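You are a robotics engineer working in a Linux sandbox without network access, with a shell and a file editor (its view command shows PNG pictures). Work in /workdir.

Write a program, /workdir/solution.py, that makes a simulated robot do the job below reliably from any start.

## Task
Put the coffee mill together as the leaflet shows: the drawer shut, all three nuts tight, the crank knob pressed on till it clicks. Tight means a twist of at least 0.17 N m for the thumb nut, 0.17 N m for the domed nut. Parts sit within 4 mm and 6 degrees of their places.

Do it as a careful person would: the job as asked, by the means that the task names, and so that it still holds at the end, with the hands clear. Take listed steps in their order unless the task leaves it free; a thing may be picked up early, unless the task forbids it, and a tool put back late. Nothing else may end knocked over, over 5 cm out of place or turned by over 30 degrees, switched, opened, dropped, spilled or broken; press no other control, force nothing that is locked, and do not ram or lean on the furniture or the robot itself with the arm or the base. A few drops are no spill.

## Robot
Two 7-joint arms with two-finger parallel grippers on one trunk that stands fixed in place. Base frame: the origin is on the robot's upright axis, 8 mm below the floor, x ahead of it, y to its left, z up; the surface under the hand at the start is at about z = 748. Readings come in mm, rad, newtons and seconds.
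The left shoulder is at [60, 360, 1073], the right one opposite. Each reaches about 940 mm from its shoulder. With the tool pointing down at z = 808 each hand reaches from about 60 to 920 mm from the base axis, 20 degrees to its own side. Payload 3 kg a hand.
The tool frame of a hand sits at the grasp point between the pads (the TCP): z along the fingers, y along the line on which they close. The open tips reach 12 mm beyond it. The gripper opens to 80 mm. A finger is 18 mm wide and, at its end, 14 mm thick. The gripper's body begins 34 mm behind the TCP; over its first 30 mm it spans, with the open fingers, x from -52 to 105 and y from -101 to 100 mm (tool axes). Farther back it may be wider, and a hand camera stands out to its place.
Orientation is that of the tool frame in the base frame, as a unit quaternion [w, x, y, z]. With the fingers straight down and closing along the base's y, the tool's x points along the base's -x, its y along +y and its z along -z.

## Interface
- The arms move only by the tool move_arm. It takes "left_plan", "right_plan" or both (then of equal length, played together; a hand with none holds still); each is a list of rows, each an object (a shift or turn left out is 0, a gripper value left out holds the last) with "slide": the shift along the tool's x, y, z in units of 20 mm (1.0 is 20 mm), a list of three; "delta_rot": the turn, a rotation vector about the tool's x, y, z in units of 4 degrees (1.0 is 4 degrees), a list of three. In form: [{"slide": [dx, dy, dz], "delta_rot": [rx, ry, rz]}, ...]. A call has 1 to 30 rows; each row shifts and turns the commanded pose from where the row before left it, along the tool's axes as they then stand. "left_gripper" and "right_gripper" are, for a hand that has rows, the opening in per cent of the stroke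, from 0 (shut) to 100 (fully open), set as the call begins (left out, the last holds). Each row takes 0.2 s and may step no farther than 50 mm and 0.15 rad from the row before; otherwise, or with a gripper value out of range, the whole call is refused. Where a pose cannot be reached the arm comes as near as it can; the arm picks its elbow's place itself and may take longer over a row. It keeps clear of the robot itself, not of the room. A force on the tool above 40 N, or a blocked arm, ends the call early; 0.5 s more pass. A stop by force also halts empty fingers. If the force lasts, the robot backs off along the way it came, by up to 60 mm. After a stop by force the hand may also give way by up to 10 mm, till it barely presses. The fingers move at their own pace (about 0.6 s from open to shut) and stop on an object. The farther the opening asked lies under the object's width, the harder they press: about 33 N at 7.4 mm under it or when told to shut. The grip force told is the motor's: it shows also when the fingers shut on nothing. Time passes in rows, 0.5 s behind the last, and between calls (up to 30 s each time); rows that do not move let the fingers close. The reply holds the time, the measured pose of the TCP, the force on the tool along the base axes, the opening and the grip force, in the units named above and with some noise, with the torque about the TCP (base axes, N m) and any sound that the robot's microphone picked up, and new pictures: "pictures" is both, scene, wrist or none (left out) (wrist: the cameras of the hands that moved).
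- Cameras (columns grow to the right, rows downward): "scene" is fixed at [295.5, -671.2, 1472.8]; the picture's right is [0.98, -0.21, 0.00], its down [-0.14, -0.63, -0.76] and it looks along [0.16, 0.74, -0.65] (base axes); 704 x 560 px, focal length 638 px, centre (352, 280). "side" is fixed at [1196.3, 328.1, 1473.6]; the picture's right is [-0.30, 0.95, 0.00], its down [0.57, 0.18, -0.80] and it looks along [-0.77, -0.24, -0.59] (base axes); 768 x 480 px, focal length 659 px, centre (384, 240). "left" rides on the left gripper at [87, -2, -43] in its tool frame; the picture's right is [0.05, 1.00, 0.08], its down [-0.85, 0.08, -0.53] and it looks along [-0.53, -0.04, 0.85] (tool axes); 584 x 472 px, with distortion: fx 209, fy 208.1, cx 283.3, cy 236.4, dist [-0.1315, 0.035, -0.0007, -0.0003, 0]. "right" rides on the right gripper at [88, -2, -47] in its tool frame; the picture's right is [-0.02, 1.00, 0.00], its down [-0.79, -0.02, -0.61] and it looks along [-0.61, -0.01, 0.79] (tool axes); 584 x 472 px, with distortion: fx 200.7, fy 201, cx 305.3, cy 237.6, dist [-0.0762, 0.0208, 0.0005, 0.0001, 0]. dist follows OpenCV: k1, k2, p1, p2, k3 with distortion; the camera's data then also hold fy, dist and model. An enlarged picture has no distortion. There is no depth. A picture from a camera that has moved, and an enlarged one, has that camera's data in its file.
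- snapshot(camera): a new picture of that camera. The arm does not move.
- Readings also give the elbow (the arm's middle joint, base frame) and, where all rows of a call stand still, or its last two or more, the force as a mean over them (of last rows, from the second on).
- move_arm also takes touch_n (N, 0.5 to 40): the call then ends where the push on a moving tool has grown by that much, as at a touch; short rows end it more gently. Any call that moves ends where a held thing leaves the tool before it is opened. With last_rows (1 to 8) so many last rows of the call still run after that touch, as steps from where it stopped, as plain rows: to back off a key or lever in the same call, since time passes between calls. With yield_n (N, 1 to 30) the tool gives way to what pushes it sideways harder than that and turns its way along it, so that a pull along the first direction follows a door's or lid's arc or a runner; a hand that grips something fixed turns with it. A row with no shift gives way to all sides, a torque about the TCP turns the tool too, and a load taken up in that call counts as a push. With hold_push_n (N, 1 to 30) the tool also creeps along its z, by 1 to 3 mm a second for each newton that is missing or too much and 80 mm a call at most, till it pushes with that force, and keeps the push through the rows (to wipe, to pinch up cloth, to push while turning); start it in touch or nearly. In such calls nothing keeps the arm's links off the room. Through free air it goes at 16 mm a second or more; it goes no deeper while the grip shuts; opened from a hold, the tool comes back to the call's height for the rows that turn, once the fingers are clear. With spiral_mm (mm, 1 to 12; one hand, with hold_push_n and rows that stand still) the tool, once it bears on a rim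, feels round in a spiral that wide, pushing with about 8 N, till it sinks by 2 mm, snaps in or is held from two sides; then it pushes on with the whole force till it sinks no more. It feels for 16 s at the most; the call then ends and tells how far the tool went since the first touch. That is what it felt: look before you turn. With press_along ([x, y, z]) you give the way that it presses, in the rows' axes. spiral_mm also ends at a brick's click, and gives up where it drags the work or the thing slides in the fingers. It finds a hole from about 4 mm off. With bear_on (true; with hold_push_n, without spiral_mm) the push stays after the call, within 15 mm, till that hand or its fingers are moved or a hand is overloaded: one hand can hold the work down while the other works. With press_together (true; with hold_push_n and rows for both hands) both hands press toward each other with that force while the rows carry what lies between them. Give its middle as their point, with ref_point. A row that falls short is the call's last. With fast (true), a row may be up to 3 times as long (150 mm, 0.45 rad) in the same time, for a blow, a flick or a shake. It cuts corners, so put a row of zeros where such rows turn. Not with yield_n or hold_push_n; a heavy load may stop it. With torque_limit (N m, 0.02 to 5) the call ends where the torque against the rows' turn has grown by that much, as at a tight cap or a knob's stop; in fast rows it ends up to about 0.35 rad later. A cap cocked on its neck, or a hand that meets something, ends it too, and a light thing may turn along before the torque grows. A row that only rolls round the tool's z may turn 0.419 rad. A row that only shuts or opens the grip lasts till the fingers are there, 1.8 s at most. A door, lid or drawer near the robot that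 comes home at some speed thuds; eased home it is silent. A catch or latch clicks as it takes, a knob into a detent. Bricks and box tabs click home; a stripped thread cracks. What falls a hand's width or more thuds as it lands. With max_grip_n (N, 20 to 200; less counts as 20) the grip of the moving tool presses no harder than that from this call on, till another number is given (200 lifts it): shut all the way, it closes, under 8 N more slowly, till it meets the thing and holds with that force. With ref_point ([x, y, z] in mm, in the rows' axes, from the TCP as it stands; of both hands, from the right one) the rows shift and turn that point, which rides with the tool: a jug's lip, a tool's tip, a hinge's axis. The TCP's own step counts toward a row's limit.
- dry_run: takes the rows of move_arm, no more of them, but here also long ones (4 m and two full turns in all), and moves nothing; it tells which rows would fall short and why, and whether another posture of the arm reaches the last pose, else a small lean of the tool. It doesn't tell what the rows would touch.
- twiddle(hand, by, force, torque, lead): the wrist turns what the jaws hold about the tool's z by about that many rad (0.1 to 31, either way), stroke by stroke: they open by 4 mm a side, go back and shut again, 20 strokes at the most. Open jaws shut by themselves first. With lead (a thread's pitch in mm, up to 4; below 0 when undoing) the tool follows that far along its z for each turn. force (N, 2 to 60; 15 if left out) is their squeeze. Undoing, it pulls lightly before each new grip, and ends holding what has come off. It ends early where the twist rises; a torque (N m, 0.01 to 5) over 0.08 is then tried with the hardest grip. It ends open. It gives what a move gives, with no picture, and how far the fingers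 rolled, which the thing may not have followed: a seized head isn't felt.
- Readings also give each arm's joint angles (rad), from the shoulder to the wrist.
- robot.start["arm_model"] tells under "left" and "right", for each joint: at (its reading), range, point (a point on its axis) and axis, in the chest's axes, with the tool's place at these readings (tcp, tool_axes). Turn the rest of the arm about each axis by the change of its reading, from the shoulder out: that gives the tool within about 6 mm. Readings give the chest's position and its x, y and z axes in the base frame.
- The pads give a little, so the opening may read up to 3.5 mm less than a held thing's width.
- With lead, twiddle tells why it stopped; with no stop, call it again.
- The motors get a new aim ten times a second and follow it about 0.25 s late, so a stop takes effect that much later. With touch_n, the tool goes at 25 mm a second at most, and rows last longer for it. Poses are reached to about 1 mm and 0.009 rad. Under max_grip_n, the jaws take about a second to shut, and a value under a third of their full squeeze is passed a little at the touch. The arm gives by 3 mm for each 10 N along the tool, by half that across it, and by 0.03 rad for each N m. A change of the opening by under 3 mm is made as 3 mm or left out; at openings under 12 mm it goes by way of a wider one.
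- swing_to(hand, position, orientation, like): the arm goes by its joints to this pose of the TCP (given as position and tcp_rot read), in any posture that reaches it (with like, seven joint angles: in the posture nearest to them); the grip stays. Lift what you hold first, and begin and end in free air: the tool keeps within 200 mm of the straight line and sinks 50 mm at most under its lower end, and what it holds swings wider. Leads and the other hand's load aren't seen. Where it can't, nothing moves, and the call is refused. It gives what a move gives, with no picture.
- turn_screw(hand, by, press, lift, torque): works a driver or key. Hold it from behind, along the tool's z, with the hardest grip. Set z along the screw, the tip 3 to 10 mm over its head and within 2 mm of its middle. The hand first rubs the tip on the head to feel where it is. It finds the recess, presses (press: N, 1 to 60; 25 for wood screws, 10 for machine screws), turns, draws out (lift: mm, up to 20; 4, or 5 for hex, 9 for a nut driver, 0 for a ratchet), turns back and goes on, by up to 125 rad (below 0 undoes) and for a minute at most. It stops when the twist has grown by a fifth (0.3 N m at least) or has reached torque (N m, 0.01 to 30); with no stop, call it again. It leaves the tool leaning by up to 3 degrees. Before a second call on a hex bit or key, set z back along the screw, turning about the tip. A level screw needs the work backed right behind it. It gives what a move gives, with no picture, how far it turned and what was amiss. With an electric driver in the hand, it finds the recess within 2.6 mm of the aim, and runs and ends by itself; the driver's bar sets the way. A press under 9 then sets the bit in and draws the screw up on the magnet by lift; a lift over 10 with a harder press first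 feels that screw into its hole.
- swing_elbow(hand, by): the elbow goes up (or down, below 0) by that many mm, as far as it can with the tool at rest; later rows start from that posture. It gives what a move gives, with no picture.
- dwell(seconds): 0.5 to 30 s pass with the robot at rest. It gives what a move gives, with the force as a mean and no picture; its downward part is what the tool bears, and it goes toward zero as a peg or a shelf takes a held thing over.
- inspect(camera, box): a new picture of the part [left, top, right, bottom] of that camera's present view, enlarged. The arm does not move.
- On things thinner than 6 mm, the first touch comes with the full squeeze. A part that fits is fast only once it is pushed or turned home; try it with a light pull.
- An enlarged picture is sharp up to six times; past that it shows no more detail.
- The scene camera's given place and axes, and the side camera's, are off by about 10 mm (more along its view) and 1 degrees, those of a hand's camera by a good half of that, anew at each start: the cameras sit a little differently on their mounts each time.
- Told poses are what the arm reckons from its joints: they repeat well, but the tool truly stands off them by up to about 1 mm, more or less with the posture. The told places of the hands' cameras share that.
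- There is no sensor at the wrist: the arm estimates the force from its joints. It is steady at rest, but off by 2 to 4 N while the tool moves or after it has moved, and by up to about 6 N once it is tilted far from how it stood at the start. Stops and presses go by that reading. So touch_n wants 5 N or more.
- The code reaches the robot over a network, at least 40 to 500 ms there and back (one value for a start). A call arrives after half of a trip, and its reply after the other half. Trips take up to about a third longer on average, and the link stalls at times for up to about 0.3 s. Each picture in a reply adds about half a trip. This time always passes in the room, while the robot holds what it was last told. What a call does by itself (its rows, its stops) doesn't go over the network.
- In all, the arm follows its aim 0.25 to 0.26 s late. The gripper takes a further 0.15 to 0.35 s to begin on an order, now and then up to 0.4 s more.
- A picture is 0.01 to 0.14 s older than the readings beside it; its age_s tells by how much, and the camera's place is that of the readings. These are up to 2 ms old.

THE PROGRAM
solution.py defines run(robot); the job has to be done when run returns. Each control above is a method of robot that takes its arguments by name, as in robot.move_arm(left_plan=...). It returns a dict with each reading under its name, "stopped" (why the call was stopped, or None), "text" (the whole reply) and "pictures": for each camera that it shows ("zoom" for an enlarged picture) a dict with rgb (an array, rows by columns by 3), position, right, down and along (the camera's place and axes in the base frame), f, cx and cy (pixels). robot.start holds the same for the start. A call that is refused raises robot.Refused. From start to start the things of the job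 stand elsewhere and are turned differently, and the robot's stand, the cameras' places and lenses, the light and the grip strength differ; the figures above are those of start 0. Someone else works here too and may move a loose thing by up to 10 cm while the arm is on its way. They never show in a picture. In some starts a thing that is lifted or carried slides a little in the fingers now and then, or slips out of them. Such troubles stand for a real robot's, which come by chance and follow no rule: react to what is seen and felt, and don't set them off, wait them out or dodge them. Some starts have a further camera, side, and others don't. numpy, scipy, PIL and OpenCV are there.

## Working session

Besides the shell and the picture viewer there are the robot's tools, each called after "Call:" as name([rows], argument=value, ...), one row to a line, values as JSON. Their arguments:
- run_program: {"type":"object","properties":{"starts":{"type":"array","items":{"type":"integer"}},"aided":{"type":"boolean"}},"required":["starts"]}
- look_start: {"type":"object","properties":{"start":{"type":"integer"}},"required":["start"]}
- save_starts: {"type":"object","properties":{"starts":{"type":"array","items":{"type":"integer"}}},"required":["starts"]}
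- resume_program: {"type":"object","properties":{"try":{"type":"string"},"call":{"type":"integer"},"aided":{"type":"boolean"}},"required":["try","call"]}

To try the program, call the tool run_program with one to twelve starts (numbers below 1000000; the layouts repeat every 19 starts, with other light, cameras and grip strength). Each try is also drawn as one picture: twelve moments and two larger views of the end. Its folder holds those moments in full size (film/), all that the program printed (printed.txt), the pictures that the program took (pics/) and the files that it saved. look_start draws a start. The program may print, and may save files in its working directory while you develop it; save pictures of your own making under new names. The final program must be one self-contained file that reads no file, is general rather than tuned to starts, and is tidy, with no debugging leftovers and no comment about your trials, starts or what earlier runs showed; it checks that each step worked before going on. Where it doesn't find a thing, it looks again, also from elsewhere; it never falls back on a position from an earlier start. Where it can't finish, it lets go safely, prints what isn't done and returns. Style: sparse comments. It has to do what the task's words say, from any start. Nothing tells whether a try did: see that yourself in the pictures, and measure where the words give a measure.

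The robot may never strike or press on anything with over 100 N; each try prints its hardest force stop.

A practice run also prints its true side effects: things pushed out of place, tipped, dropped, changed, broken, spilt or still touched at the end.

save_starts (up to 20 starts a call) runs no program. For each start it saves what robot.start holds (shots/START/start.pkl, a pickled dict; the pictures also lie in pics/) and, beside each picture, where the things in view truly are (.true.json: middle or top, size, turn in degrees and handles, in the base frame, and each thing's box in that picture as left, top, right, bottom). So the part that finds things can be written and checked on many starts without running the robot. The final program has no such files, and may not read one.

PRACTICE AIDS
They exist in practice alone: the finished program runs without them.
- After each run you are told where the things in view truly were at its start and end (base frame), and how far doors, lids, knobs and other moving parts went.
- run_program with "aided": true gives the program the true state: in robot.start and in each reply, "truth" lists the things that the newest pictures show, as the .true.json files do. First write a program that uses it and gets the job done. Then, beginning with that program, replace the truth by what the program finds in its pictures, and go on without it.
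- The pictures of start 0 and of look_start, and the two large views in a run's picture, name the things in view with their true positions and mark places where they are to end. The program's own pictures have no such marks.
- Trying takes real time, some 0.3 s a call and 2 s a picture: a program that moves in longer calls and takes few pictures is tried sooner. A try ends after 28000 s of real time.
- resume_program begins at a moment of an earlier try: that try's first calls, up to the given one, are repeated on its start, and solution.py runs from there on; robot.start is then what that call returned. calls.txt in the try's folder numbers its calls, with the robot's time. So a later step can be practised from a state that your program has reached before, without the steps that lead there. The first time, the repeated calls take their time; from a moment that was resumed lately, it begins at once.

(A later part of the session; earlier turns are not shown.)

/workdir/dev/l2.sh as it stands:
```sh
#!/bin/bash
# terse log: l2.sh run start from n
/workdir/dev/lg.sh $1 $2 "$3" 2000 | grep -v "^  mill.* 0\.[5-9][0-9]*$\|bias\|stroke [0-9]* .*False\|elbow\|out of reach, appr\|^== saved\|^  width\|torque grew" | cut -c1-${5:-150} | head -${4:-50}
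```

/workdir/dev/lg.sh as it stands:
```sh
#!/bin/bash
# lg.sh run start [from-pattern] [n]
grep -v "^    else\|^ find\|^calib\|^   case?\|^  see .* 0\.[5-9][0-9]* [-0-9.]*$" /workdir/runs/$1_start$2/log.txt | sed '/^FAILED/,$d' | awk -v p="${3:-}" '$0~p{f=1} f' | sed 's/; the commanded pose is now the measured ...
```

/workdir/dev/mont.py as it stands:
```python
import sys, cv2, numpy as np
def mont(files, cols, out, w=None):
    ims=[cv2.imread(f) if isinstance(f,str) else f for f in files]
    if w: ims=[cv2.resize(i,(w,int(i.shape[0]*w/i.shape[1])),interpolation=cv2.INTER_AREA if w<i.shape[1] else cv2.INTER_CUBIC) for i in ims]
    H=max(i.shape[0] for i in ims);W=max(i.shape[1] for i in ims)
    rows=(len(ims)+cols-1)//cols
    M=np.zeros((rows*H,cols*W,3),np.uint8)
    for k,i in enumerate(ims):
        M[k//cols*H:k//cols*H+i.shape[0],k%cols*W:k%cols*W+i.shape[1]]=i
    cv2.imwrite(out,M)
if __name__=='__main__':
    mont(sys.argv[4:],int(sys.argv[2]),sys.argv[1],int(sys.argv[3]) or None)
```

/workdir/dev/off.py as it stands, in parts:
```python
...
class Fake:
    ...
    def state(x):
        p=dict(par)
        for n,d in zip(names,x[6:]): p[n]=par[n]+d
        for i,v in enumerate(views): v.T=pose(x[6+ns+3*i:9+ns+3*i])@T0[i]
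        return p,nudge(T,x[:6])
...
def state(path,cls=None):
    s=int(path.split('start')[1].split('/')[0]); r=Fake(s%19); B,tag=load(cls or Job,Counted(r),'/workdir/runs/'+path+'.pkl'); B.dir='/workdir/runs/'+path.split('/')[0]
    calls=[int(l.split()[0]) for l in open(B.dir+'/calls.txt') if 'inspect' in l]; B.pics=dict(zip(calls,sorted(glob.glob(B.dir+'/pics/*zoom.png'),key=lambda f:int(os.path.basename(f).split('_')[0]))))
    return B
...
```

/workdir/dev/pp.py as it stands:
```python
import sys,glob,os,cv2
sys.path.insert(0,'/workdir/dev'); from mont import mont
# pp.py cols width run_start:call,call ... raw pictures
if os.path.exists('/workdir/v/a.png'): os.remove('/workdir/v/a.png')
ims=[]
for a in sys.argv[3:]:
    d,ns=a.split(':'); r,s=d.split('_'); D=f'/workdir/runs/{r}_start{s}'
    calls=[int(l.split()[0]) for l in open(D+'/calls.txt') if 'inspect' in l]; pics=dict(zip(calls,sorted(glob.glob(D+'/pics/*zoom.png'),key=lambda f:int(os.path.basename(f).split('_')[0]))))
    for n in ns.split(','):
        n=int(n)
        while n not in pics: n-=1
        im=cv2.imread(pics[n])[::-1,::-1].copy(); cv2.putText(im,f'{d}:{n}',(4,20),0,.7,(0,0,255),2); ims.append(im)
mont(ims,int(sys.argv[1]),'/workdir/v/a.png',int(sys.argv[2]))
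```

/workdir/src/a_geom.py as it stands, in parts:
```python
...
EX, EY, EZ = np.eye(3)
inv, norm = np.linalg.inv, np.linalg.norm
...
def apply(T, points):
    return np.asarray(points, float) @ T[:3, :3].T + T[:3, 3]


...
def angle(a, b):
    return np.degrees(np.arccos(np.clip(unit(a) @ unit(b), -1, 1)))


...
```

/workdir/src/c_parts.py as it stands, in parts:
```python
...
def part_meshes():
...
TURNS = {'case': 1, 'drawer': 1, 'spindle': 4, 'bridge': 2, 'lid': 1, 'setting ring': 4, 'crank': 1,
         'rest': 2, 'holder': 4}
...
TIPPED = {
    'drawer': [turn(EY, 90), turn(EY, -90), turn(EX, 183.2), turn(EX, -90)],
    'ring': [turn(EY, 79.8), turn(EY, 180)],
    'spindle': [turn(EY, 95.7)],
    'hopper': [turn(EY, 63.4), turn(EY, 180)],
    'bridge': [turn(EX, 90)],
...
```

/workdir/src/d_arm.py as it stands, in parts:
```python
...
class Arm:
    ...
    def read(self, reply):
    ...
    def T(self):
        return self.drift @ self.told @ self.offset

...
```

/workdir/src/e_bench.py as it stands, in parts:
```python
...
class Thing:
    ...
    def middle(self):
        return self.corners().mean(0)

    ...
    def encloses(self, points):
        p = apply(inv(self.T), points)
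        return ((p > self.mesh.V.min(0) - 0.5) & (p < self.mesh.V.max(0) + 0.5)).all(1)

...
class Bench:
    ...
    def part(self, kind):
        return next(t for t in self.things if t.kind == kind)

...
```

```bash
cd /workdir && dev/l2.sh 039 35 "t=953" 46 170; cat src/e_survey.py
```

```text
!! TROUBLE t=953 n=474 mount>put_on>line_up>travel>fly>go 
  other knob [('[680.8  73.12 744.58] yaw -163.3 tilt 78.9', (0.66))]
  other sleeve [('[668.7  251.27 742.91] yaw 156.6 tilt 90.0', (0.38))]
push lid right [ 505.35 -169.25  731.41] yaw -171.4 tilt 132.0 [ 0.15 -0.99  0.  ] [((15.72925160521379), (3.145850321042758)), ((47.18775481564137), (3.145850321042758))
  other sleeve [('[664.27 241.39 742.91] yaw 157.3 tilt 90.0', (0.36))]
  see lid [ 502.92 -199.02  776.87] yaw -172.3 tilt 134.5 0.37 0.0
  see lid [220.48 -14.33 758.29] yaw 131.4 tilt 180.0 0.12 0.0
  see lid [ 505.98 -198.25  776.79] yaw -172.4 tilt 134.5 0.34 0.0
  see lid [287.68  75.33 781.43] yaw 14.5 tilt 160.6 0.34 0.0
  see lid [302.7  85.12 781.74] yaw 14.0 tilt 161.0 0.33 0.0
  see lid [686.53 355.35 735.53] yaw -76.9 tilt 16.1 0.47 0.0
found no way to get at the lid; trying again
!! TROUBLE t=1097 n=554 mount>put_on>fetch>get_at 
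  see lid [602.27 262.4  776.88] yaw -31.5 tilt 134.5 0.31 0.0
  see lid [689.98 324.56 776.69] yaw 102.5 tilt 134.5 0.37 0.0
  see lid [688.01 332.28 776.66] yaw 102.4 tilt 134.5 0.36 0.0
  see lid [700.74 271.76 776.74] yaw 102.4 tilt 134.5 0.39 0.0
  see lid [692.99 315.8  776.72] yaw 102.3 tilt 134.5 0.35 0.0
  see lid [701.12 281.03 776.67] yaw 102.4 tilt 134.5 0.31 0.0
  see lid [570.32 275.92 776.86] yaw -31.4 tilt 134.5 0.33 0.0
  see lid [593.28 267.42 776.87] yaw -31.5 tilt 134.5 0.29 0.0
  see lid [279.66 154.41 776.88] yaw -90.8 tilt 134.5 0.07 0.0
  see lid [287.11  87.14 775.36] yaw 15.2 tilt 160.8 0.34 0.0
  see lid [ 501.76 -200.6  776.88] yaw -172.3 tilt 134.5 0.35 0.0
found no place to look from; trying again
!! TROUBLE t=1241 n=612 recover>find_again>find_anywhere>find_in>single_out>look_closer>look_at>vantage 
found no place to look from; trying again
!! TROUBLE t=1250 n=615 recover>find_again>vantage 
found no place to look from; trying again
!! TROUBLE t=1254 n=618 recover>find_again>vantage 
found no place to look from; trying again
!! TROUBLE t=1260 n=621 recover>find_again>vantage 
found no place to look from; trying again
!! TROUBLE t=1264 n=624 recover>find_again>vantage 
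found no place to look from; trying again
!! TROUBLE t=1269 n=627 recover>find_again>vantage 
found no place to look from; trying again
!! TROUBLE t=1272 n=629 recover>find_again>vantage 
found no place to look from; trying again
!! TROUBLE t=1274 n=631 recover>find_again>vantage 


# ---------------------------------------------------------------- finding things

MILL_FIT, GOOD_FIT, SURE_FIT = 0.34, 0.42, 0.5
LEVEL, PROPPED = [3, 3, 0.05, 0, 0, 5], [3, 3, 4, 5, 5, 5]
WORKSPACE = (240, 960, -560, 720)
LARGEST_FIRST = ['drawer', 'hopper', 'bridge', 'rest', 'crank', 'lid', 'lid', 'ring', 'holder', 'spindle', 'setting ring',
                 'knob', 'sleeve', 'domed nut', 'thumb nut', 'thumb nut']

# T: the pose at which the mesh meets this one view; pads: whether it is the mesh of the hand's own pads
Sighting = namedtuple('Sighting', 'arm view mesh T pads')


def around(point, reach):
    return point[0] - reach, point[0] + reach, point[1] - reach, point[1] + reach


def showing(maps, point):
    return [m.view for m in maps if m.view.inside(m.view.project(point))]


def covered(maps, things):
    return [edges.covered([thing.solid for thing in things]) for edges in maps]


class Survey(Bench):
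    def scan(self, arm):
        """Six enlarged pictures that cover the table under and before the hand."""
        eye = (arm.T @ arm.camera)[:3, 3]
        ground = shift(*eye[:2], self.table) @ turn(EZ, lean_and_yaw(arm.T)[1])
        return arm, [arm.look(apply(ground, oblong(*ahead, *aside, 0) * (eye[2] - self.table)))
                     for ahead in ((-0.22, 0.26), (0.2, 0.76), (0.7, 1.5)) for aside in ((-0.56, 0.03), (-0.03, 0.56))]

    def edge_map(self, arm, tiles):
        tiles = [arm.view(*tile.source) for tile in tiles]
        ground = shift(*tiles[0].eye[:2], self.table) @ turn(EZ, lean_and_yaw(tiles[0].source[1])[1])
        return EdgeMap(mosaic(tiles, apply(ground, oblong(-0.28, 1.5, -0.66, 0.66, 0) * (tiles[0].eye[2] - self.table))))

    def fit_case(self, T, edges, reach):
        """The case near T in one view, whatever its scale and the camera's errors make its height seem."""
        mesh, stances = case_mesh(), [pose((0, 0, self.table + z), T) @ turn(EZ, yaw) for z in range(-30, 41, 10) for yaw in (-3, 0, 3)]
        score, T = (search(mesh, stances, [edges], around(T[:3, 3], reach), 3, 1) or [(0.0, T)])[0]
        return (*fit(mesh, T, [edges.view], [5, 5, 10, 0.5, 0.5, 3], 4), score)

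    def spot_case(self, maps):
        stances, best = [shift(z=self.table + z) @ turn(EZ, yaw) for z in (-12, 16) for yaw in np.arange(0, 180, 4.5)], (0.0, None)
        for edges in maps:
            for _, T in search(case_mesh(), stances, [edges], WORKSPACE, 5, 3):
                T, quality, score = self.fit_case(T, edges, 45)
                print('   case?', round(score, 2), round(quality, 2), T[:3, 3])  #DEV
                if min(quality, score) > GOOD_FIT and quality + score > best[0]:
                    best = quality + score, shift(*T[:2, 3], self.table) @ turn(EZ, yaw_of(T))
        return best[1]

    def sight_case(self, arm, view):
        edges = EdgeMap(mosaic([view], apply(self.case.T, oblong(-200, 200, -200, 200, 0)), 450))
        mesh, T = case_mesh(), self.fit_case(self.case.T, edges, 90)[0]
        return Sighting(arm, view, mesh, fit(mesh, T, [view], [3, 3, 5, 0.5, 0.5, 1], 2)[0], False)

    def sight_pads(self, arm, view):
        mesh, (_, tool) = pads_mesh(view.source[2]), view.blockers.pop()
        fits = [fit(mesh, tool @ shift(z=z), [view], [1, 1, 2, 0, 0, 0.5], 2, axes=tool) for z in range(-15, 16, 3)]
        return Sighting(arm, view, mesh, best_fit(fits)[0], True)

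    def calibrate(self, sightings):
        """Finds the mill's scale, the case's pose and what each arm's told poses are off by, so that all sightings agree."""
        matches = [Match(s.mesh, s.T, s.view, s.view.blockers, 3.0) for s in sightings]
        eyes = [camera_pose(s.view.source[0]) for s in sightings]
        prior = np.r_[30, 30, 30, 5, 3, [4, 4, 9, 0.8, 0.8, 0.8, 0.5, 0.5, 0.6, 0.5, 0.5] * 2]

        def state(x):
            errors = {arm: (pose(d[6:9]), shift(*d[9:]), nudge(np.eye(4), d)) for arm, d in zip(self.arms, x[5:].reshape(2, -1))}
            return nudge(self.case.T, np.r_[x[:3], 0, 0, x[3]]), 1 + x[4] / 100, errors

        def place(x):
            case, scale, errors = state(x)
            out = []
            for s, match, eye in zip(sightings, matches, eyes):
                drift, offset, mount = errors[s.arm]
                points = apply(drift @ s.view.source[1] @ offset, match.points) if s.pads else apply(case, match.points * scale)
                out.append(match.across(s.view.project(points, drift @ eye @ mount)))
            return out

        x = settle(matches, place, np.zeros(len(prior)), prior, [200, 60, 15, 4, 2, 1.3, 1.0])
        quality = [match.pull(at, 1.2)[1].mean() for match, at in zip(matches, place(x))]
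        print('calib', x[4], x[5:16], x[16:], np.array(quality))  #DEV
        if sorted(quality)[1] < GOOD_FIT:
            raise Trouble('the views of the case do not agree')
        self.case.T, scale, errors = state(x)
        self.table = self.case.T[2, 3]
        self.set_scale(scale)
        for arm in self.arms:
            arm.drift, arm.offset, arm.mount = errors[arm]

    def measure_up(self):
        """Looks at the case and at the pads with both hands and calibrates by them; gives a scan from over the case."""
        sightings, scans = [], []
        for arm in sorted(self.arms, key=lambda arm: -norm(arm.shoulder - self.case.middle)):
            way = (self.case.middle - arm.shoulder)[:2]
            places = [[*(arm.shoulder[:2] + unit(way) * r), 0] for r in np.arange(np.clip(norm(way), 400, 680), 330, -20)]
            x, y, _ = next((p for p in places if self.berth(self.other(arm), p) is not None), places[-1])
            for yaw, height in ((-75, 285), (0, 285), (75, 285), (0, 410)):
                self.travel(arm, tool_pose((x, y, self.table + height), arm.bearing((x, y)) + yaw), 80)
                view = arm.look(apply(self.case.T, lathe((110, 0), (105, 95), (70, 170)).V))
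                sightings.append(self.sight_case(arm, view))
            scans.append(self.scan(arm))
        self.calibrate(sightings)
        for arm in self.arms:
            for opening, y0, y1 in ((80, 36, 54), (80, -54, -36), (24, -25, 25)):
                if abs(arm.width - opening) > 2:
                    arm.fingers(opening)
                sightings.append(self.sight_pads(arm, arm.look(apply(arm.T, block(-11, 11, y0, y1, -13, 20).V))))
        self.calibrate(sightings)
        return scans

    def vantage(self, points, places, but=None):
        """Takes a free hand to one of the places, turned so that its camera sees the points; tells which."""
        cloud, solids, options = self.cloud(), self.solids(points.mean(0), but), []
        for arm in (arm for arm in self.arms if not arm.load):
            for k, p in enumerate(places):
                for twist in range(-120, 121, 40):
                    T = arm.drawn_in(tool_pose(p, arm.easy_yaw(p) + twist), 50)
                    x, y, z = apply(inv(T @ arm.camera), points).T
                    seen = (np.abs(x) < z) & (y > -0.9 * z) & (y < 0.38 * z) & ~hidden(points, (T @ arm.camera)[:3, 3], solids)
                    cost = arm.strain(T) - 10 * seen.mean() + 0.5 * k ** 0.7 + norm(T[:3, 3] - p) / 100 + arm.miss(T)[0] / 800
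                    options.append((cost, arm, T))
        for cost, arm, T in sorted(options, key=lambda option: option[0]):
            if cost < np.inf and self.room(arm, T, 80, cloud) > 22 and self.reaches(arm, T):
                self.travel(arm, T, 80)
                return arm
        raise Trouble('found no place to look from')

    def find_front(self):
        """Turns the case's model so that its front is the side with the bright plate."""
        x, z = np.mgrid[-38:39:2, 65:72:2].reshape(2, -1)
        places = [(aside, *place) for place in ((-130, 250), (-170, 320), (-90, 210)) for aside in (0, -100, 100)]
        for T in sorted((self.case.T, self.case.T @ turn(EZ, 180)), key=lambda T: -T[0, 1]):
            strip = apply(T, np.c_[x, 0 * x - CASE_FRONT - 0.3, z] * self.scale)
            view = self.vantage(strip + 3 * EZ, apply(T, places)).look(self.case.corners())
            pixels = view.project(strip)
            if (view.inside(pixels) & ~hidden(strip + EZ, view.eye, self.solids(strip[0]) + view.blockers)).mean() > 0.7:
                light = sample(view.rgb, pixels)[:, :2].mean(1) + 5
                ratio = np.percentile(light[np.abs(x) < 21], 65) / np.percentile(light[np.abs(x) > 27], 65)
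                print('front', round(ratio, 2), apply(inv(T), view.eye))  #DEV
                self.case.T = T if ratio > 1.3 else T @ turn(EZ, 180)
                return
        raise Trouble('neither the front nor the back of the case can be seen')

    def resting(self, thing, tilt, height=0.0):
        """The pose of a thing that lies on the table with that tilt, its middle over the base's origin."""
        x, y, _ = apply(tilt, thing.mesh.corners().mean(0))
        return shift(-x, -y, self.table + height - apply(tilt, thing.mesh.V)[:, 2].min()) @ tilt

    def lies(self, thing):
        """The usual ways for a thing to lie, and the others."""
        upright = [self.resting(thing, np.eye(4), z) for z in (0, REST_TOP)]
        tipped = [self.resting(thing, tilt) for tilt in TIPPED.get(thing.kind, [])]
        if thing.kind in ('knob', 'holder') or thing.kind == 'spindle' and self.ground is not None:
            return upright[:1] + tipped[:1], tipped[1:]
        return upright if thing.kind == 'bridge' else upright[:1], tipped

    def candidates(self, thing, maps, area, lies):
        """Where the thing may be, as (pose, quality), if it lies in one of the given ways."""
        mesh, stances, found = thing.mesh, [], []
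        step = np.clip(np.ptp(mesh.V, axis=0)[:2].min() / 12, 2, 4).round()
        for T in lies:
            n = TURNS.get(thing.kind, ROUND) if abs(T[2, 2]) > 0.999 else 1
            radius = norm(apply(T, mesh.V)[:, :2], axis=1).max()
            yaws = [0] if n == ROUND else np.arange(0, 360 / n, np.degrees(1.6 * step / radius))
            stances += [turn(EZ, yaw) @ T for yaw in yaws]
        for _, T in search(mesh, stances, maps, area, step, 8) if stances else []:
            views = showing(maps, apply(T, mesh.corners().mean(0)))
            found += [self.judge(thing, T, views, [3, 3, 0.3, 0, 0, 6], 4)] if views else []
        return sorted(found, key=lambda f: -f[1])

    def judge(self, thing, T, views, prior, reach):
        """The pose of a thing near T, and how much what lies there looks like it."""
        T, quality = self.refit(thing, views, prior, reach, T)
        points = apply(T, thing.mesh.cloud()[::3])
        others, colours = self.solids(points.mean(0), thing), [np.zeros((1, 3))]
        for view in views:
            pixels = view.project(points[~hidden(points, view.eye, others + view.blockers)])
            colours.append(sample(view.rgb, pixels[view.inside(pixels)]))
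        r, g, b = np.log(np.median(np.vstack(colours), axis=0) + 8.0)
        colour = np.array([r - g, g - b, (r + g + b) / 3])
        off_colour = norm(colour - np.clip(colour, *STUFF.get(thing.kind, WOOD)))
        overlap = max((t.encloses(points).mean() for t in self.things if t is not thing and t.size < 2.5 * thing.size), default=0)
        unseen = 1 - max(map(len, colours)) / len(points)
        sunk = self.table - points[:, 2].min()
        doubts = [min(0.4 * off_colour, 0.2), 0.5 * (overlap - 0.4), unseen - 0.55, 0.1 * (sunk - 1.2)]
        return T, quality - np.maximum(doubts, 0).sum()

    def recognise(self, thing, views, leeway=0.0):
        """Corrects a loose thing's pose by close views; tells whether it is there."""
        T, quality = self.judge(thing, thing.T, views, LEVEL, 5)
        reverse, inverse = (pose(thing.middle) @ turn(axis, 180) @ pose(-thing.middle) @ thing.T for axis in (EZ, EX))
        if thing.kind == 'thumb nut':
            T, quality = clearly_better(self.judge(thing, inverse, views, LEVEL, 5), (T, quality))
        if thing.kind == 'setting ring':
            hole = square_hole().scaled(self.scale)
            yaw = max((0, -30, 30), key=lambda yaw: fit(hole, T @ turn(EZ, yaw), views, [0.3, 0.3, 0, 0, 0, 1], 0.6)[1])
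            T, quality = self.judge(thing, T @ turn(EZ, yaw), views, LEVEL, 2)
        if quality < 0.6:
            starts = (reverse, LEVEL), (thing.T, PROPPED), (shift(z=4) @ thing.T, PROPPED)
            T, quality = clearly_better(best_fit(self.judge(thing, P, views, prior, 4) for P, prior in starts), (T, quality))
        rival = 0.0
        if thing.kind in LOOK_ALIKE and T[2, 2] > -0.9:
            own, rival = (fit(self.meshes[kind], T, views, LEVEL, 3)[1] for kind in (thing.kind, LOOK_ALIKE[thing.kind]))
            rival -= own
        print('  see', thing.kind, ps(T), round(quality, 2), round(rival, 2))  #DEV
        if quality + leeway < (GOOD_FIT if thing.kind in STUFF else MILL_FIT) or rival > 0:
            return False
        thing.T = T
        return True

    def look_at(self, thing):
        x, y, z = thing.middle
        arm = self.vantage(thing.corners(), [(x, y, z + h) for h in (130, 220, 310)], thing)
        return arm.look(thing.corners(15))

    def look_closer(self, thing, starts):
        """Looks from near at where the thing seems to be, trying every way that it may lie there."""
        views, level = [self.look_at(thing)], shift(z=thing.cloud()[:, 2].min() - self.table)
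        found = [self.judge(thing, T, views, LEVEL, 5) for T in starts]
        if best_fit(found)[1] < 0.6:
            maps = [EdgeMap(mosaic(views, thing.corners(25)))]
            for lie in sum(self.lies(thing), []):
                found += [self.judge(thing, T, views, LEVEL, 3)
                          for T, _ in self.candidates(thing, maps, around(thing.middle, 80), [level @ lie])[:2]]
        thing.T = best_fit(found)[0]
        return self.recognise(thing, views)

    def single_out(self, thing, found):
        """Takes the best of the candidates if it is plainly the thing; else looks at them more closely."""
        def apart(A, B):
            return min(norm(apply(A @ S - B, thing.mesh.corners()), axis=1).max() for S in thing.turns()) > 16

        found = sorted(found, key=lambda f: -f[1])
        found = [f for k, f in enumerate(found) if f[1] > 0.27 and all(apart(f[0], T) for T, _ in found[:k])]
        print(' find', thing.kind, [(f[0][:2, 3].round().tolist(), round(float(f[1]), 2)) for f in found[:3]])  #DEV
        if not found or thing.kind not in self.grips and found[0][1] < 0.3:
            return False
        before, (thing.T, quality) = thing.T, found[0]
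        wanted = LARGEST_FIRST.count(thing.kind) - sum(t.kind == thing.kind for t in self.things)
        sure = quality > SURE_FIT and sum(q > quality - 0.05 for _, q in found) <= wanted and thing.kind != 'domed nut'
        if sure or thing.kind not in self.grips:
            return True
        places = np.array([apply(T, thing.mesh.corners().mean(0)) for T, _ in found])
        alike = norm(places - places[:, None], axis=2) < 20
        for k in [k for k in range(len(found)) if not alike[k, :k].any()][:6]:
            thing.T = found[k][0]
            if self.look_closer(thing, [found[j][0] for j in np.flatnonzero(alike[k])]):
                return True
        thing.T = before
        return False

    def find_leaflet(self, maps):
        stances = [shift(z=self.table) @ turn(EZ, yaw) for yaw in np.arange(-125, -55, 2.5)]
        views, found = [m.view for m in maps], []
        for width in range(380, 470, 11):
            bars, solid = leaflet_meshes(width)
            rim = bars[0] + bars[1] + bars[2]
            for _, T in search(rim, stances, maps, (620, 940, -360, 600), 5, 2):
                T = fit(rim, T, views, [5, 5, 1, 0, 0, 2], 6, [self.case.solid])[0]
                quality = np.mean([fit(bar, T, views, [3, 1, 0, 0, 0, 0], 3, [self.case.solid], T)[1] for bar in bars])
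                found.append((quality, Thing('leaflet', solid, T)))
        quality, leaflet = max(found, key=lambda f: f[0], default=(0, None))
        print('leaflet', round(quality, 2), leaflet and leaflet.middle)  #DEV
        self.things += [leaflet] if quality > 0.25 else []

    def find_parts(self, maps):
        self.find_leaflet(covered(maps, self.things))
        missing = []
        for kind in LARGEST_FIRST:
            thing = Thing(kind, self.meshes[kind], np.eye(4))
            found = self.candidates(thing, covered(maps, self.things), WORKSPACE, self.lies(thing)[0])
            (self.things if self.single_out(thing, found) else missing).append(thing)
        for thing in missing:
            if thing.kind in self.grips:
                self.find_anywhere(thing)
                self.things.append(thing)

    def sweep(self, x, height):
        """Scans from three places across the table."""
        scans = []
        for y in self.middle + np.array([-350, 0, 350]):
            arm = min(self.arms, key=lambda arm: abs(arm.shoulder[1] - y))
            self.travel(arm, tool_pose((x, y, self.table + height), 0), None if arm.load else 80)
            scans.append(self.scan(arm))
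        return scans

    def find_anywhere(self, thing):
        for x, height in ((420, 390), (620, 390)):
            if self.find_in(thing, self.sweep(x, height), WORKSPACE):
                return
        raise Trouble(f'the {thing.kind} is nowhere to be seen')

    def check_others(self, thing, maps):
        """Follows up the loose parts that a falling or shifted thing has knocked aside."""
        for other in (t for t in self.loose() if t not in (thing, *(arm.load for arm in self.arms)) and t.size > thing.size / 4):
            views = showing(maps, other.middle)
            if views and self.judge(other, other.T, views, LEVEL, 2)[1] < GOOD_FIT:
                rest = covered(maps, [t for t in self.things if t not in (thing, other)])
                found = self.candidates(other, rest, around(other.middle, 80), sum(self.lies(other), []))
                print('  other', other.kind, [(ps(T), round(q, 2)) for T, q in found[:1]])  #DEV
                other.T = found[0][0] if found and found[0][1] > SURE_FIT else other.T

    def find_in(self, thing, scans, area):
        """Seeks the thing on the bare table, then before, in and on the other things."""
        maps, lies = [self.edge_map(*scan) for scan in scans], sum(self.lies(thing), [])
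        self.check_others(thing, maps)
        others = [t for t in self.things if t is not thing]
        bare = covered(maps, others)
        if self.single_out(thing, [f for lie in lies for f in self.candidates(thing, bare, area, [lie])]):
            return True
        maps = covered(maps, [t for t in others if t.size < 1.2 * thing.size or t.kind == 'leaflet'])
        found = self.candidates(thing, maps, area, lies)
        for other in (t for t in others if t.kind in PERCHES and showing(maps, t.middle)):
            level = shift(z=other.T[2, 3] + PERCHES[other.kind] * self.scale - self.table)
            found += [(T, quality) for T, quality in self.candidates(thing, maps, around(other.middle, 80), level @ lies)
                      if box_gap(other.mesh.box(), other.T, apply(T, thing.mesh.V)) < 1]
        return self.single_out(thing, [f for f in found if f[1] > GOOD_FIT])

    def find_again(self, thing):
        self.roomy, (x, y, _) = False, thing.middle
        arm = self.vantage(oblong(*around((x, y), 90), self.table + 20), [(x, y, self.table + 360)], thing)
        scan, area = self.scan(arm), around((x, y), 160)
        if thing is self.case:
            stances = [pose((0, 0, thing.T[2, 3]), thing.T) @ turn(EZ, yaw) for yaw in range(-88, 89, 4)]
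            for _, T in search(self.mill_mesh(), stances, [self.edge_map(*scan)], area, 4, 1):
                self.shift_mill(T)
            self.sight_mill([arm.look(thing.corners(30))], 6)
        elif not self.find_on_mill(thing) and not self.find_in(thing, [scan], area):
            self.find_anywhere(thing)

    def find_on_mill(self, thing):
        starts, thing.guesses = [self.case.T @ T for T in thing.guesses], []
        if not starts:
            return False
        thing.T = starts[len(starts) // 2]
        views = [self.look_at(thing)]
        thing.T, quality = best_fit(self.refit(thing, views, PROPPED, 4, T) for T in starts)
        print('  on mill?', ps(inv(self.case.T) @ thing.T), round(quality, 2))  #DEV
        return quality > SURE_FIT

    def sight_mill(self, views, reach=2.0, moves=(np.eye(4),), least=0.0):
        """Corrects the pose of the mill as a whole, if the views show it off by at least that much."""
        mesh, prior = self.mill_mesh(), [reach, reach, 0.5, 0, 0, reach / 2]
        start = pose((*self.case.T[:2, 3], self.table), self.case.T)
        T, quality = best_fit(fit(mesh, start @ move, views, prior, reach) for move in moves)
        if quality < SURE_FIT and reach > 2:
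            moves = [shift(x, y) @ turn(EZ, yaw) for x, y, _ in circle(6, 0, 6) for yaw in (-3, 3)]
            T, quality = clearly_better(best_fit(fit(mesh, start @ move, views, prior, reach) for move in moves), (T, quality))
        print('  mill', ps(inv(self.case.T) @ T), round(quality, 2))  #DEV
        if quality < MILL_FIT:
            raise Trouble('the mill is not where it was', self.case)
        if not self.case.near(T, least):
            self.shift_mill(T)

    def survey(self):
        for arm in self.arms:
            arm.move(shift(z=max(self.table + 360 - arm.T[2, 3], 1)) @ arm.T, rest=0)
        self.things, scans = [], []
        for x in (395, 560):
            scans += self.sweep(x, 408)
            T = self.spot_case([self.edge_map(*scan) for scan in scans[-3:]])
            if T is not None:
                break
        else:
            raise Trouble('the case is nowhere to be seen')
        self.case = Thing('case', self.meshes['case'], T)
        self.things, self.middle = [self.case], T[1, 3] - 50
        scans += self.measure_up()
        self.find_parts([self.edge_map(*scan) for scan in scans])
        self.find_front()
        self.ground = cv2.convexHull(np.float32(self.cloud()[:, :2]))
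```

```bash
cd /workdir && sed -n '/t=953/,/t=1097/p' runs/039_start35/log.txt | cut -c1-150; cat dev/off.py; cat dev/lg.sh; ls runs/039_start35/pics | sed -n '1,3p'; awk '$1>=474 && $1<=520' runs/039_start35/calls.txt | cut -c1-50 | grep inspect | tr '\n' ';' | cut -c1-1500
```

```text
!! TROUBLE t=953 n=474 mount>put_on>line_up>travel>fly>go 
== saved 474 (6, None) t=953 n=474
  other knob [('[680.8   73.12 744.58] yaw -163.3 tilt 78.9', np.float64(0.66))]
  other sleeve [('[668.7  251.27 742.91] yaw 156.6 tilt 90.0', np.float64(0.38))]
 find lid [([506.0, -170.0], 0.64), ([507.0, -173.0], 0.58), ([508.0, -177.0], 0.55)]
  see lid [ 505.35 -169.25  731.41] yaw -171.4 tilt 132.0 0.72 0.0
push lid right [ 505.35 -169.25  731.41] yaw -171.4 tilt 132.0 [ 0.15 -0.99  0.  ] [(np.float64(15.72925160521379), np.float64(3.145850321042758)), (n
  other sleeve [('[664.27 241.39 742.91] yaw 157.3 tilt 90.0', np.float64(0.36))]
 find lid [([506.0, -191.0], 0.39), ([510.0, -196.0], 0.38)]
  see lid [ 502.92 -199.02  776.87] yaw -172.3 tilt 134.5 0.37 0.0
 find lid []
 find lid [([213.0, 84.0], 0.43), ([209.0, 86.0], 0.4), ([213.0, 84.0], 0.39)]
  see lid [220.48 -14.33 758.29] yaw 131.4 tilt 180.0 0.12 0.0
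  see lid [ 505.98 -198.25  776.79] yaw -172.4 tilt 134.5 0.34 0.0
  see lid [287.68  75.33 781.43] yaw 14.5 tilt 160.6 0.34 0.0
  see lid [302.7   85.12 781.74] yaw 14.0 tilt 161.0 0.33 0.0
 find lid []
 find lid [([687.0, 349.0], 0.47), ([511.0, -189.0], 0.43), ([510.0, -172.0], 0.36)]
  see lid [686.53 355.35 735.53] yaw -76.9 tilt 16.1 0.47 0.0
found no way to get at the lid; trying again
!! TROUBLE t=1097 n=554 mount>put_on>fetch>get_at 
import glob,pickle,sys
for f in sorted(glob.glob('/workdir/src/*.py'))+['/workdir/dev/trace.py','/workdir/dev/exp2.py']: exec(compile(open(f).read(),f,'exec'))
TR['draw']=False
sys.path.insert(0,'/workdir/dev')
from mont import mont
class Fake:
    Refused=KeyError
    def __init__(s,n): s.start=pickle.load(open(f'/workdir/shots/{n}/start.pkl','rb'))
import json
def pic(f):
    d=json.load(open(f.rsplit('.',1)[0]+'.json')); d['rgb']=cv2.imread(f.rsplit('.',1)[0]+'.png')[...,::-1].copy(); return d
M0=pickle.load(open('/workdir/dev/case0.pkl','rb'))[2]
def shapefit(build,par,T,views,reaches,free=None,pprior=(1,1,.01,.01,.01,1),sprior=1.5,vprior=.1,others=()):
    names=[n for n in par if free is None or n in free]; ns=len(names); nv=len(views)
    x=np.zeros(6+ns+3*nv); prior=np.r_[pprior,[sprior]*ns,[vprior]*3*nv]; T0=[v.T for v in views]
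    def state(x):
        p=dict(par)
        for n,d in zip(names,x[6:]): p[n]=par[n]+d
        for i,v in enumerate(views): v.T=pose(x[6+ns+3*i:9+ns+3*i])@T0[i]
        return p,nudge(T,x[:6])
    for reach in reaches:
        p,Tn=state(x); ms=[Match(build(**p),Tn,v,[*others,*v.blockers],reach) for v in views]
        def place(x):
            p,Tn=state(x); V=build(**p).V
            return [a.across(a.view.project(apply(Tn,V[a.source[0][:,0]]*(1-a.source[1])+V[a.source[0][:,1]]*a.source[1]))) for a in ms]
        x=settle(ms,place,x,prior,[reach/2,reach/3.5])
    q=[round(float(a.pull(b,1.2)[1].mean()),2) for a,b in zip(ms,place(x))]
    p,Tn=state(x); print({k:round(float(v),2) for k,v in p.items()},ps(Tn),q)
    return p,Tn
def show(views,solids,cols=3,w=520,others=()): mont([np.ascontiguousarray(draw(v,solids,others)[::-1,::-1]) for v in views],cols,'/workdir/v/a.png',w)
def survey(s):
    d=sorted(glob.glob(f'/workdir/runs/*_start{s}/survey.pkl'))[-1]; LOG,TRU,start=pickle.load(open(d,'rb'))
    fs=sorted(glob.glob(d.replace('survey.pkl','pics/*zoom.png'))); assert len(fs)==len(LOG)
    class R: pass
    r=R(); r.start=start
    T={(t['name'],tuple(t['centre'])):t for l in TRU.values() for t in l}
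    return r,[(*l,pic(f)) for l,f in zip(LOG,fs)],list(T.values())
ALL=[*range(19),25]

KIND={'mill case':'case','grounds drawer':'drawer','burr ring':'ring','burr spindle':'spindle','bean hopper':'hopper','bridge bar':'bridge','half lid':'lid','spacer sleeve':'sleeve','crank arm':'crank','crank knob':'knob','parts rest':'rest','spindle holder':'holder'}
def truths(s,TRU):
    import layouts
    out=[]
    for t in TRU+sum((layouts.things(k) for k in (s,s%19,s%19+19)),[]):
        k='leaflet' if 'leaf' in t['name'] else KIND.get(t['name'],t['name'])
        if not any(o['kind']==k and norm(np.subtract(o['centre'],t['centre'])[:2])<12 for o in out): out.append({**t,'kind':k})
    return out
def staged(s,cls=None,cal=True):
    r,L,TRU=survey(s); B=(cls or Survey)(r); AR={a.side:a for a in B.arms}
    if cal:
        T,sc,E=pickle.load(open(f'/workdir/dev/cal_{s}.pkl','rb')); B.set_scale(sc); B.case=Thing('case',B.meshes['case'],T); B.things=[B.case]; B.table=T[2,3]
        for a,e in zip(B.arms,E): a.drift,a.offset,a.mount=e
    V=[(l[0],AR[l[1]],AR[l[1]].view(l[4],l[2],l[3])) for l in L]; S=[v for v in V if v[0]=='scan']
    return B,V,[(S[k][1],[v[2] for v in S[k:k+6]]) for k in range(0,len(S),6)],truths(s,TRU)
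def world(s,cls):
    r=Fake(s); B=cls(r)
    T,sc,E=pickle.load(open(f'/workdir/dev/cal_{s}.pkl','rb')); B.set_scale(sc); B.table=T[2,3]
    B.things=[Thing(k,B.meshes[k] if m is None else Mesh(*m),T) for k,m,T in pickle.load(open(f'/workdir/dev/world_{s}.pkl','rb'))]; B.case=B.things[0]
    return B
def topview(B,title='',k=.36,extra=()):
    im=np.full((int(780*k),int(1250*k),3),255,np.uint8); px=lambda P:np.c_[(730-P[:,1])*k,(1000-P[:,0])*k].astype(np.int32)
    for a in B.arms:
        for r in (400,700): cv2.circle(im,tuple(px(a.shoulder[None])[0].tolist()),int(r*k),(230,230,230))
    for t in B.things:
        cv2.polylines(im,[cv2.convexHull(px(apply(t.T,t.mesh.V)))],True,(0,0,0)); cv2.putText(im,t.kind[:2],tuple((px(t.middle[None])[0]+[-7,3]).tolist()),0,.35,(255,0,0))
    cv2.polylines(im,[px(apply(B.case.T,oblong(-48,48,-195,-66,0)))],True,(0,0,255))
    for P,c in extra: cv2.polylines(im,[px(P)],True,c)
    cv2.putText(im,title,(5,16),0,.5,(0,0,200),1); cv2.rectangle(im,(0,0),im.shape[1::-1],0)
    return im
def state(path,cls=None):
    s=int(path.split('start')[1].split('/')[0]); r=Fake(s%19); B,tag=load(cls or Job,Counted(r),'/workdir/runs/'+path+'.pkl'); B.dir='/workdir/runs/'+path.split('/')[0]
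    calls=[int(l.split()[0]) for l in open(B.dir+'/calls.txt') if 'inspect' in l]; B.pics=dict(zip(calls,sorted(glob.glob(B.dir+'/pics/*zoom.png'),key=lambda f:int(os.path.basename(f).split('_')[0]))))
    return B
def viewat(B,n,side,width):
    a=B.arms[side=='right']; p=pic(B.pics[n]); return a.view(p,camera_pose(p)@inv(a.bracket),width)
#!/bin/bash
# lg.sh run start [from-pattern] [n]
grep -v "^    else\|^ find\|^calib\|^   case?\|^  see .* 0\.[5-9][0-9]* [-0-9.]*$" /workdir/runs/$1_start$2/log.txt | sed '/^FAILED/,$d' | awk -v p="${3:-}" '$0~p{f=1} f' | sed 's/; the commanded pose is now the measured one//; s/np.float64//g; s/   */  /g' | cut -c1-200 | head -${4:-60}
000_left.json
000_left.png
000_right.json
479 959.9 s inspect;480 960.3 s inspect;481 960.7 s inspect;482 961.1 s inspect;483 961.5 s inspect;484 961.9 s inspect;486 969.0 s inspect;491 981.8 s inspect;492 982.2 s inspect;493 982.6 s inspect;494 983.0 s inspect;495 983.5 s inspect;496 983.9 s inspect;498 990.2 s inspect;500 1000.1 s inspect;501 1000.5 s inspect;502 1001.0 s inspect;503 1001.4 s inspect;504 1001.8 s inspect;505 1002.2 s inspect;508 1008.8 s inspect;509 1009.3 s inspect;510 1009.7 s inspect;511 1010.1 s inspect;512 1010.5 s inspect;513 1010.9 s inspect;515 1014.5 s inspect;516 1014.9 s inspect;517 1015.3 s inspect;518 1015.8 s inspect;519 1016.2 s inspect;520 1016.6 s inspect;
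```

```bash
cd /workdir && python3 dev/pp.py 2 520 039_35:486,498
```

```text
(no output)
```

View /workdir/v/a.png

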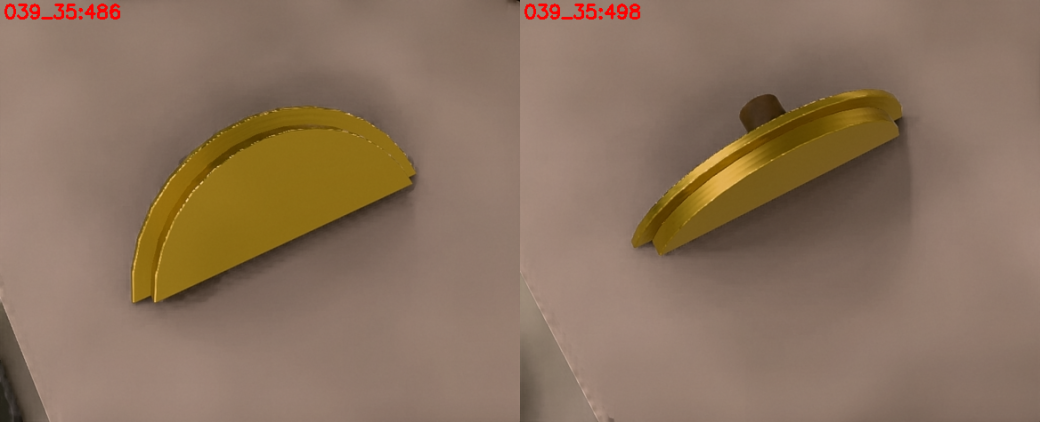

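```bash
cd /workdir && awk '$1>=486 && $1<=491' runs/039_start35/calls.txt | cut -c1-250; cat dev/trace.py | head -40
```

```text
486 969.0 s inspect
487 971.3 s move_arm
488 976.9 s move_arm
489 978.9 s move_arm
490 981.5 s move_arm
491 981.8 s inspect


import pickle, os, time
TR = dict(n=0, truth={}, pics=[], draw=True)
np.set_printoptions(precision=2, suppress=True, linewidth=200)
def draw(view, solids, others=(), gam=0.6, cols=((255, 0, 0), (0, 200, 0), (255, 0, 255), (0, 0, 255)), im=None):
    if im is None: im = np.ascontiguousarray((255 * (view.rgb[..., ::-1] / 255.) ** gam).astype(np.uint8))
    for i, (m, T) in enumerate(solids):
        P, _ = outline(m, T, view, list(others) + view.blockers, spacing=4, most=2000)
        for u in view.project(apply(T, P)): cv2.circle(im, tuple((u * 16).round().astype(int)), 9, cols[i % len(cols)], -1, cv2.LINE_AA, 4)
    return im
def trace_fit(mesh, T0, T, views, others, q):
    if not TR['draw']: return
    os.makedirs('fit', exist_ok=True)
    for v in views[-1:]:
        im = np.ascontiguousarray(draw(v, [(mesh, T)], others)[::-1, ::-1]); TR['n'] += 1
        cv2.putText(im, f"{TR['n']} q{q:.2f} {T[:3,3]-T0[:3,3]} {np.degrees(rotvec(T[:3,:3]@T0[:3,:3].T))}", (4, 16), 0, .5, (0, 0, 255), 1, cv2.LINE_AA)
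        cv2.imwrite(f"fit/{getattr(TR.get('robot'),'n',0):04d}_{TR['n']%100:02d}.jpg", im)
def now(): return f"t={TR.get('t',0):.0f} n={getattr(TR.get('robot'),'n',0)}"
def trace_reply(arm, r):
    TR['t'] = r['t']
    extra = [l for l in r['text'].split('\n') if l and not l.startswith(('left_', 'right_', 'chest', 't:', 'truth', 'stops so far', 'left joints allow', 'right joints allow')) and 'changed by as much as was asked' not in l]
    if extra: print('   >', r['t'], arm.side, ' | '.join(extra)[:400])
def trace_picture(arm, r):
    for t in r.get('truth') or []: TR['truth'].setdefault(t['name'], []).append(t)
    TR['last'] = r.get('truth')
def ps(T): return f"{T[:3,3]} yaw {yaw_of(T):.1f} tilt {angle(T[:3,2],EZ):.1f}"
```

```bash
cd /workdir && cat > /tmp/t.py <<'E'
exec(open('/workdir/dev/off.py').read())
from scipy.spatial import ConvexHull
M=part_meshes()
COM={'drawer':(0,38,16),'ring':(0,0,19),'spindle':(0,0,35),'hopper':(0,0,26),'bridge':(0,0,3.6),'thumb nut':(0,0,7.2),'lid':(0,27.3,5.2),'sleeve':(0,0,6.3),'setting ring':(0,0,3.75),'crank':(35,0,5),'domed nut':(0,0,8.8),'knob':(0,0,24)}
for k,c in COM.items():
    H=ConvexHull(M[k].V); c=np.array(c,float); out=[]
    for eq in H.equations:
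        n,d=eq[:3],eq[3]; h=-(n@c+d); p=c+h*n
        if (H.equations[:,:3]@p+H.equations[:,3]).max()<0.02:
            key=round(angle(-n,EZ),0) if TURNS.get(k,24)>=4 else tuple((-n).round(2)+0)
            if key not in out: out.append(key)
    print(k,[tuple(map(float,o)) if isinstance(o,tuple) else float(o) for o in out]); print('    have',[T[2,:3].round(2).tolist() if TURNS.get(k,24)<4 else round(angle(T[:3,2],EZ)) for T in TIPPED[k]])
B=state('039_start35/state_554'); lid=[t for t in B.things if t.kind=='lid'][0]
print([(t.kind,t.middle.round()) for t in B.things if t.kind in('lid','leaflet','holder')], B.part('leaflet').encloses(np.array([[686,355,745.]])),apply(inv(B.part('leaflet').T),[686,355,745.]))
E
python3 /tmp/t.py; python3 dev/pp.py 2 420 039_35:554
```

```text
drawer [(-0.49, 0.87, 0.0), (0.49, 0.87, 0.0), (1.0, -0.06, 0.0), (-1.0, -0.06, 0.0), (0.0, -1.0, 0.0), (0.0, -0.06, -1.0), (0.0, 0.0, 1.0), (0.0, 1.0, 0.0)]
    have [[-1.0, 0.0, 0.0], [1.0, 0.0, 0.0], [0.0, -0.06, -1.0], [0.0, -1.0, 0.0]]
ring [80.0, 0.0, 180.0]
    have [80, 180]
spindle [95.0, 96.0, 180.0, 0.0]
    have [96]
hopper [63.0, 0.0, 180.0]
    have [63, 180]
bridge [(0.0, 0.0, 1.0), (0.0, 0.0, -1.0), (0.0, -1.0, 0.0), (1.0, 0.0, 0.0), (0.0, 1.0, 0.0), (-1.0, 0.0, 0.0)]
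    have [[0.0, 1.0, 0.0]]
thumb nut [90.0, 180.0, 0.0]
    have [90, 180]
lid [(0.0, 0.75, -0.66), (-0.39, -0.35, -0.85), (0.12, -0.69, -0.71), (-0.39, -0.3, -0.87), (-0.39, -0.28, -0.88), (0.04, -0.71, -0.7), (-0.04, -0.71, -0.7), (-0.12, -0.69, -0.71), (0.09, -0.7, -0.71), (0.06, -0.71, -0.71), (-0.06, -0.71, -0.71), (-0.09, -0.7, -0.71), (0.39, -0.28, -0.88), (0.39, -0.35, -0.85), (0.39, -0.3, -0.87), (0.0, 0.99, 0.12), (0.0, 0.0, -1.0), (0.0, 0.0, 1.0)]
    have [[0.0, 0.74, -0.67], [0.0, -0.71, -0.7], [0.0, 0.0, -1.0]]
sleeve [90.0, 0.0, 180.0]
    have [90]
setting ring [180.0, 90.0, 0.0]
    have [90]
crank [(-0.98, 0.0, -0.2), (0.15, 0.0, -0.99), (-0.01, 0.0, 1.0), (-0.05, -1.0, 0.0), (-0.05, 1.0, 0.0), (-1.0, 0.0, 0.0), (1.0, 0.0, 0.0)]
    have [[0.0, 1.0, 0.0], [0.0, -1.0, 0.0], [0.18, 0.0, -0.98]]
domed nut [90.0, 43.0, 139.0, 180.0, 0.0]
    have [90, 139]
knob [79.0, 90.0, 125.0, 0.0, 180.0]
    have [79, 180]
[('leaflet', array([830., 224., 875.])), ('lid', array([592., 165., 884.])), ('lid', array([713., 361., 756.])), ('holder', array([618., 374., 746.]))] [False] [-158.57  -12.04    6.28]
```

```bash
cd /workdir && dev/l2.sh 039 38 "t=320" 62 150
```

```text
!! TROUBLE t=320 n=152 mount>put_on>line_up>travel>fly>go 
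  other spindle [('[478.38 355.13 748.22] yaw 53.9 tilt 0.0', (0.6))]
  other setting ring [('[610.95 409.24 748.21] yaw 54.6 tilt 0.0', (0.5))]
site 2.0 [536.84 128.64 748.19] yaw -72.8 tilt 0.0 from [536.84 128.64 748.19] yaw -72.8 tilt 0.0
carry drawer to [420.  47.63 845.86] yaw 180.0 tilt 75.0
take drawer left 7.6 lean 52 open 14 t=337 n=164
  inhand [-1.08  1.25  3.89] yaw 1.2 tilt 2.4 0.57 17.7 vs grip [-1.44  0.58  2.16] yaw 1.8 tilt 2.2
  set down [-0.1  -1.18  0.65] yaw 0.4 tilt 0.2
the left arm stopped: out of reach; trying again
!! TROUBLE t=411 n=185 mount>put_on>fetch>carry>find_again>vantage>travel>fly>go 
site 2.0 [536.84 128.64 748.19] yaw -72.8 tilt 0.0 from [536.84 128.64 748.19] yaw -72.8 tilt 0.0
carry drawer to [406.02  -6.02 748.21] yaw -135.0 tilt 0.0
take drawer right 4.1 lean 25 open 14 t=421 n=190
  see drawer [421.7  45.16 845.86] yaw -178.8 tilt 75.0 0.09 0.0
the drawer is not where it was; trying again
!! TROUBLE t=452 n=194 mount>put_on>fetch>carry>take 
  other ring [('[499.86 493.13 748.02] yaw 0.4 tilt 0.0', (0.62))]
  other setting ring [('[610.62 409.42 748.21] yaw -6.2 tilt 0.0', (0.51))]
site 2.0 [536.84 128.64 748.19] yaw -72.8 tilt 0.0 from [536.84 128.64 748.19] yaw -72.8 tilt 0.0
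carry drawer to [697.63 -78.37 845.86] yaw -45.0 tilt 75.0
take drawer right 11.5 lean 52 open 14 t=468 n=206
  inhand [0.09 5.14 5.44] yaw 1.4 tilt 10.2 0.55 17.4 vs grip [ 1.19 -1.61  1.42] yaw 2.1 tilt 10.1
the drawer has turned in the fingers; trying again
!! TROUBLE t=525 n=219 mount>put_on>fetch>carry>check_hold 
carry drawer to [694.33 -81.67 840.12] yaw -44.7 tilt 65.0
  inhand [-0.25 -0.42  0.49] yaw 0.1 tilt 0.8 0.51 17.4 vs grip [-0.86 -0.01  0.21] yaw 0.4 tilt 0.6
  set down [ 0.94  0.7  -0.25] yaw 0.2 tilt 0.2
carry drawer to [444.  -24.39 852.42] yaw 180.0 tilt 95.0
take drawer right 5.4 lean 31 open 14 t=554 n=238
  see drawer [ 658.52 -150.94  797.57] yaw 147.7 tilt 174.2 0.46 0.0
  inhand [-0.31  4.67  6.84] yaw 0.9 tilt 12.4 0.62 17.7 vs grip [-1.04  0.56  2.08] yaw 0.9 tilt 12.3
the drawer has turned in the fingers; trying again
!! TROUBLE t=582 n=250 mount>put_on>fetch>carry>check_hold 
site 2.0 [536.84 128.64 748.19] yaw -72.8 tilt 0.0 from [536.84 128.64 748.19] yaw -72.8 tilt 0.0
carry drawer to [376.7  83.45 848.91] yaw -134.4 tilt 82.7
  inhand [-0.12 -0.3  -0.17] yaw 0.0 tilt 0.4 0.62 17.7 vs grip [ 0.14 -0.09 -0.14] yaw 0.1 tilt 0.4
  set down [ 0.74 -1.86 -0.43] yaw -0.2 tilt 0.1
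carry drawer to [406.02  -6.02 748.21] yaw -135.0 tilt 0.0
take drawer right 6.1 lean 40 open 14 t=638 n=270
  inhand [ 0.34 -3.76 -2.77] yaw -0.0 tilt 8.1 0.61 17.7 vs grip [ 1.37  0.07 -0.45] yaw -0.1 tilt 8.5
  set down [-0.52 -0.41 -1.64] yaw -0.2 tilt 0.4
carry drawer to [400.18 -50.37 748.21] yaw -60.0 tilt 0.0
take drawer left 1.1 lean 0 open 14 t=672 n=288
  inhand [ 0.73  0.63 -0.57] yaw -0.1 tilt 0.3 0.54 3.4 vs grip [-1.12 -0.27  0.15] yaw 0.3 tilt 0.2
  set down [ 0.16 -0.58 -0.34] yaw 0.0 tilt 0.2
take drawer right 3.6 lean 20 open 14 t=717 n=307
  inhand [ 0.46 -0.36  0.19] yaw -1.2 tilt 0.4 0.59 3.4 vs grip [ 0.81 -1.2  -0.36] yaw 0.9 tilt 0.6
  inhand [-0.07 -0.1  0.16] yaw -0.3 tilt 0.2 0.62 3.4 vs grip [ 0.92 -1.06 -0.68] yaw 1.1 tilt 0.8
  drawer in 14.3 [ 0.7 -1.7 -2.4]
  over drawer [  -0.01 -113.  8.36] yaw 0.4 tilt 3.8 [0.4, 0.28, 0.28, 0.27, 0.26, 0.26, 0.2, 0.25, 0.2, 0.24, 0.23, 0.27, 0.25, 0.3, 0.62, 0.62, 0.62
 mounted drawer [56.1  3.24  3.84] t=772 n=339
  drawer at [  0.52 -113.31  8.35] yaw 0.7 tilt 3.4 0.63 T: d[-0.87  0.88  0.83] yaw 1 tilt 4
  knob width 17.7
  mill [-0.29 -0.12  0.02] yaw 0.1 tilt 0.0 0.46
  pushed [ 0.89 -0.66  0.91] yaw -0.1 tilt 0.3 [-7.2 -0.5 -1.1]
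  over drawer [ -0.41 -57.5  11.62] yaw -0.0 tilt 0.1 [0.03, 0.65, 0.66, 0.39, 0.39, 0.18, 0.15, 0.06, 0.09, 0.06, 0.03, 0.02, 0.02, 0.02, 0.02, 0.03,
take ring left 1.0 lean 0 open 14 t=809 n=357
  inhand [ 0.18 -0.47  0.38] yaw -0.1 tilt 0.3 0.69 52.4 vs grip [-0.19 -0.18 -0.65] yaw -0.1 tilt 0.5
  inhand [-0.23 -0.2  -0.17] yaw -0.3 tilt 0.1 0.69 52.4 vs grip [ 0.01 -0.36 -0.48] yaw 0.2 tilt 0.5
  down to -0.19 1.0 [-0.37 -0.3  -0.  ] [-1.3  0.2  5.6] t=857 n=379
  over ring [ 0.87  0.1  74.37] yaw 29.4 tilt 0.5 [0.74, 0.74, 0.74, 0.31, 0.28, 0.26, 0.16] T: d[-0.2  -0.14 -0.6 ] yaw 41 tilt 0
 mounted ring [-0.12  0.88  0.55] t=863 n=385
```

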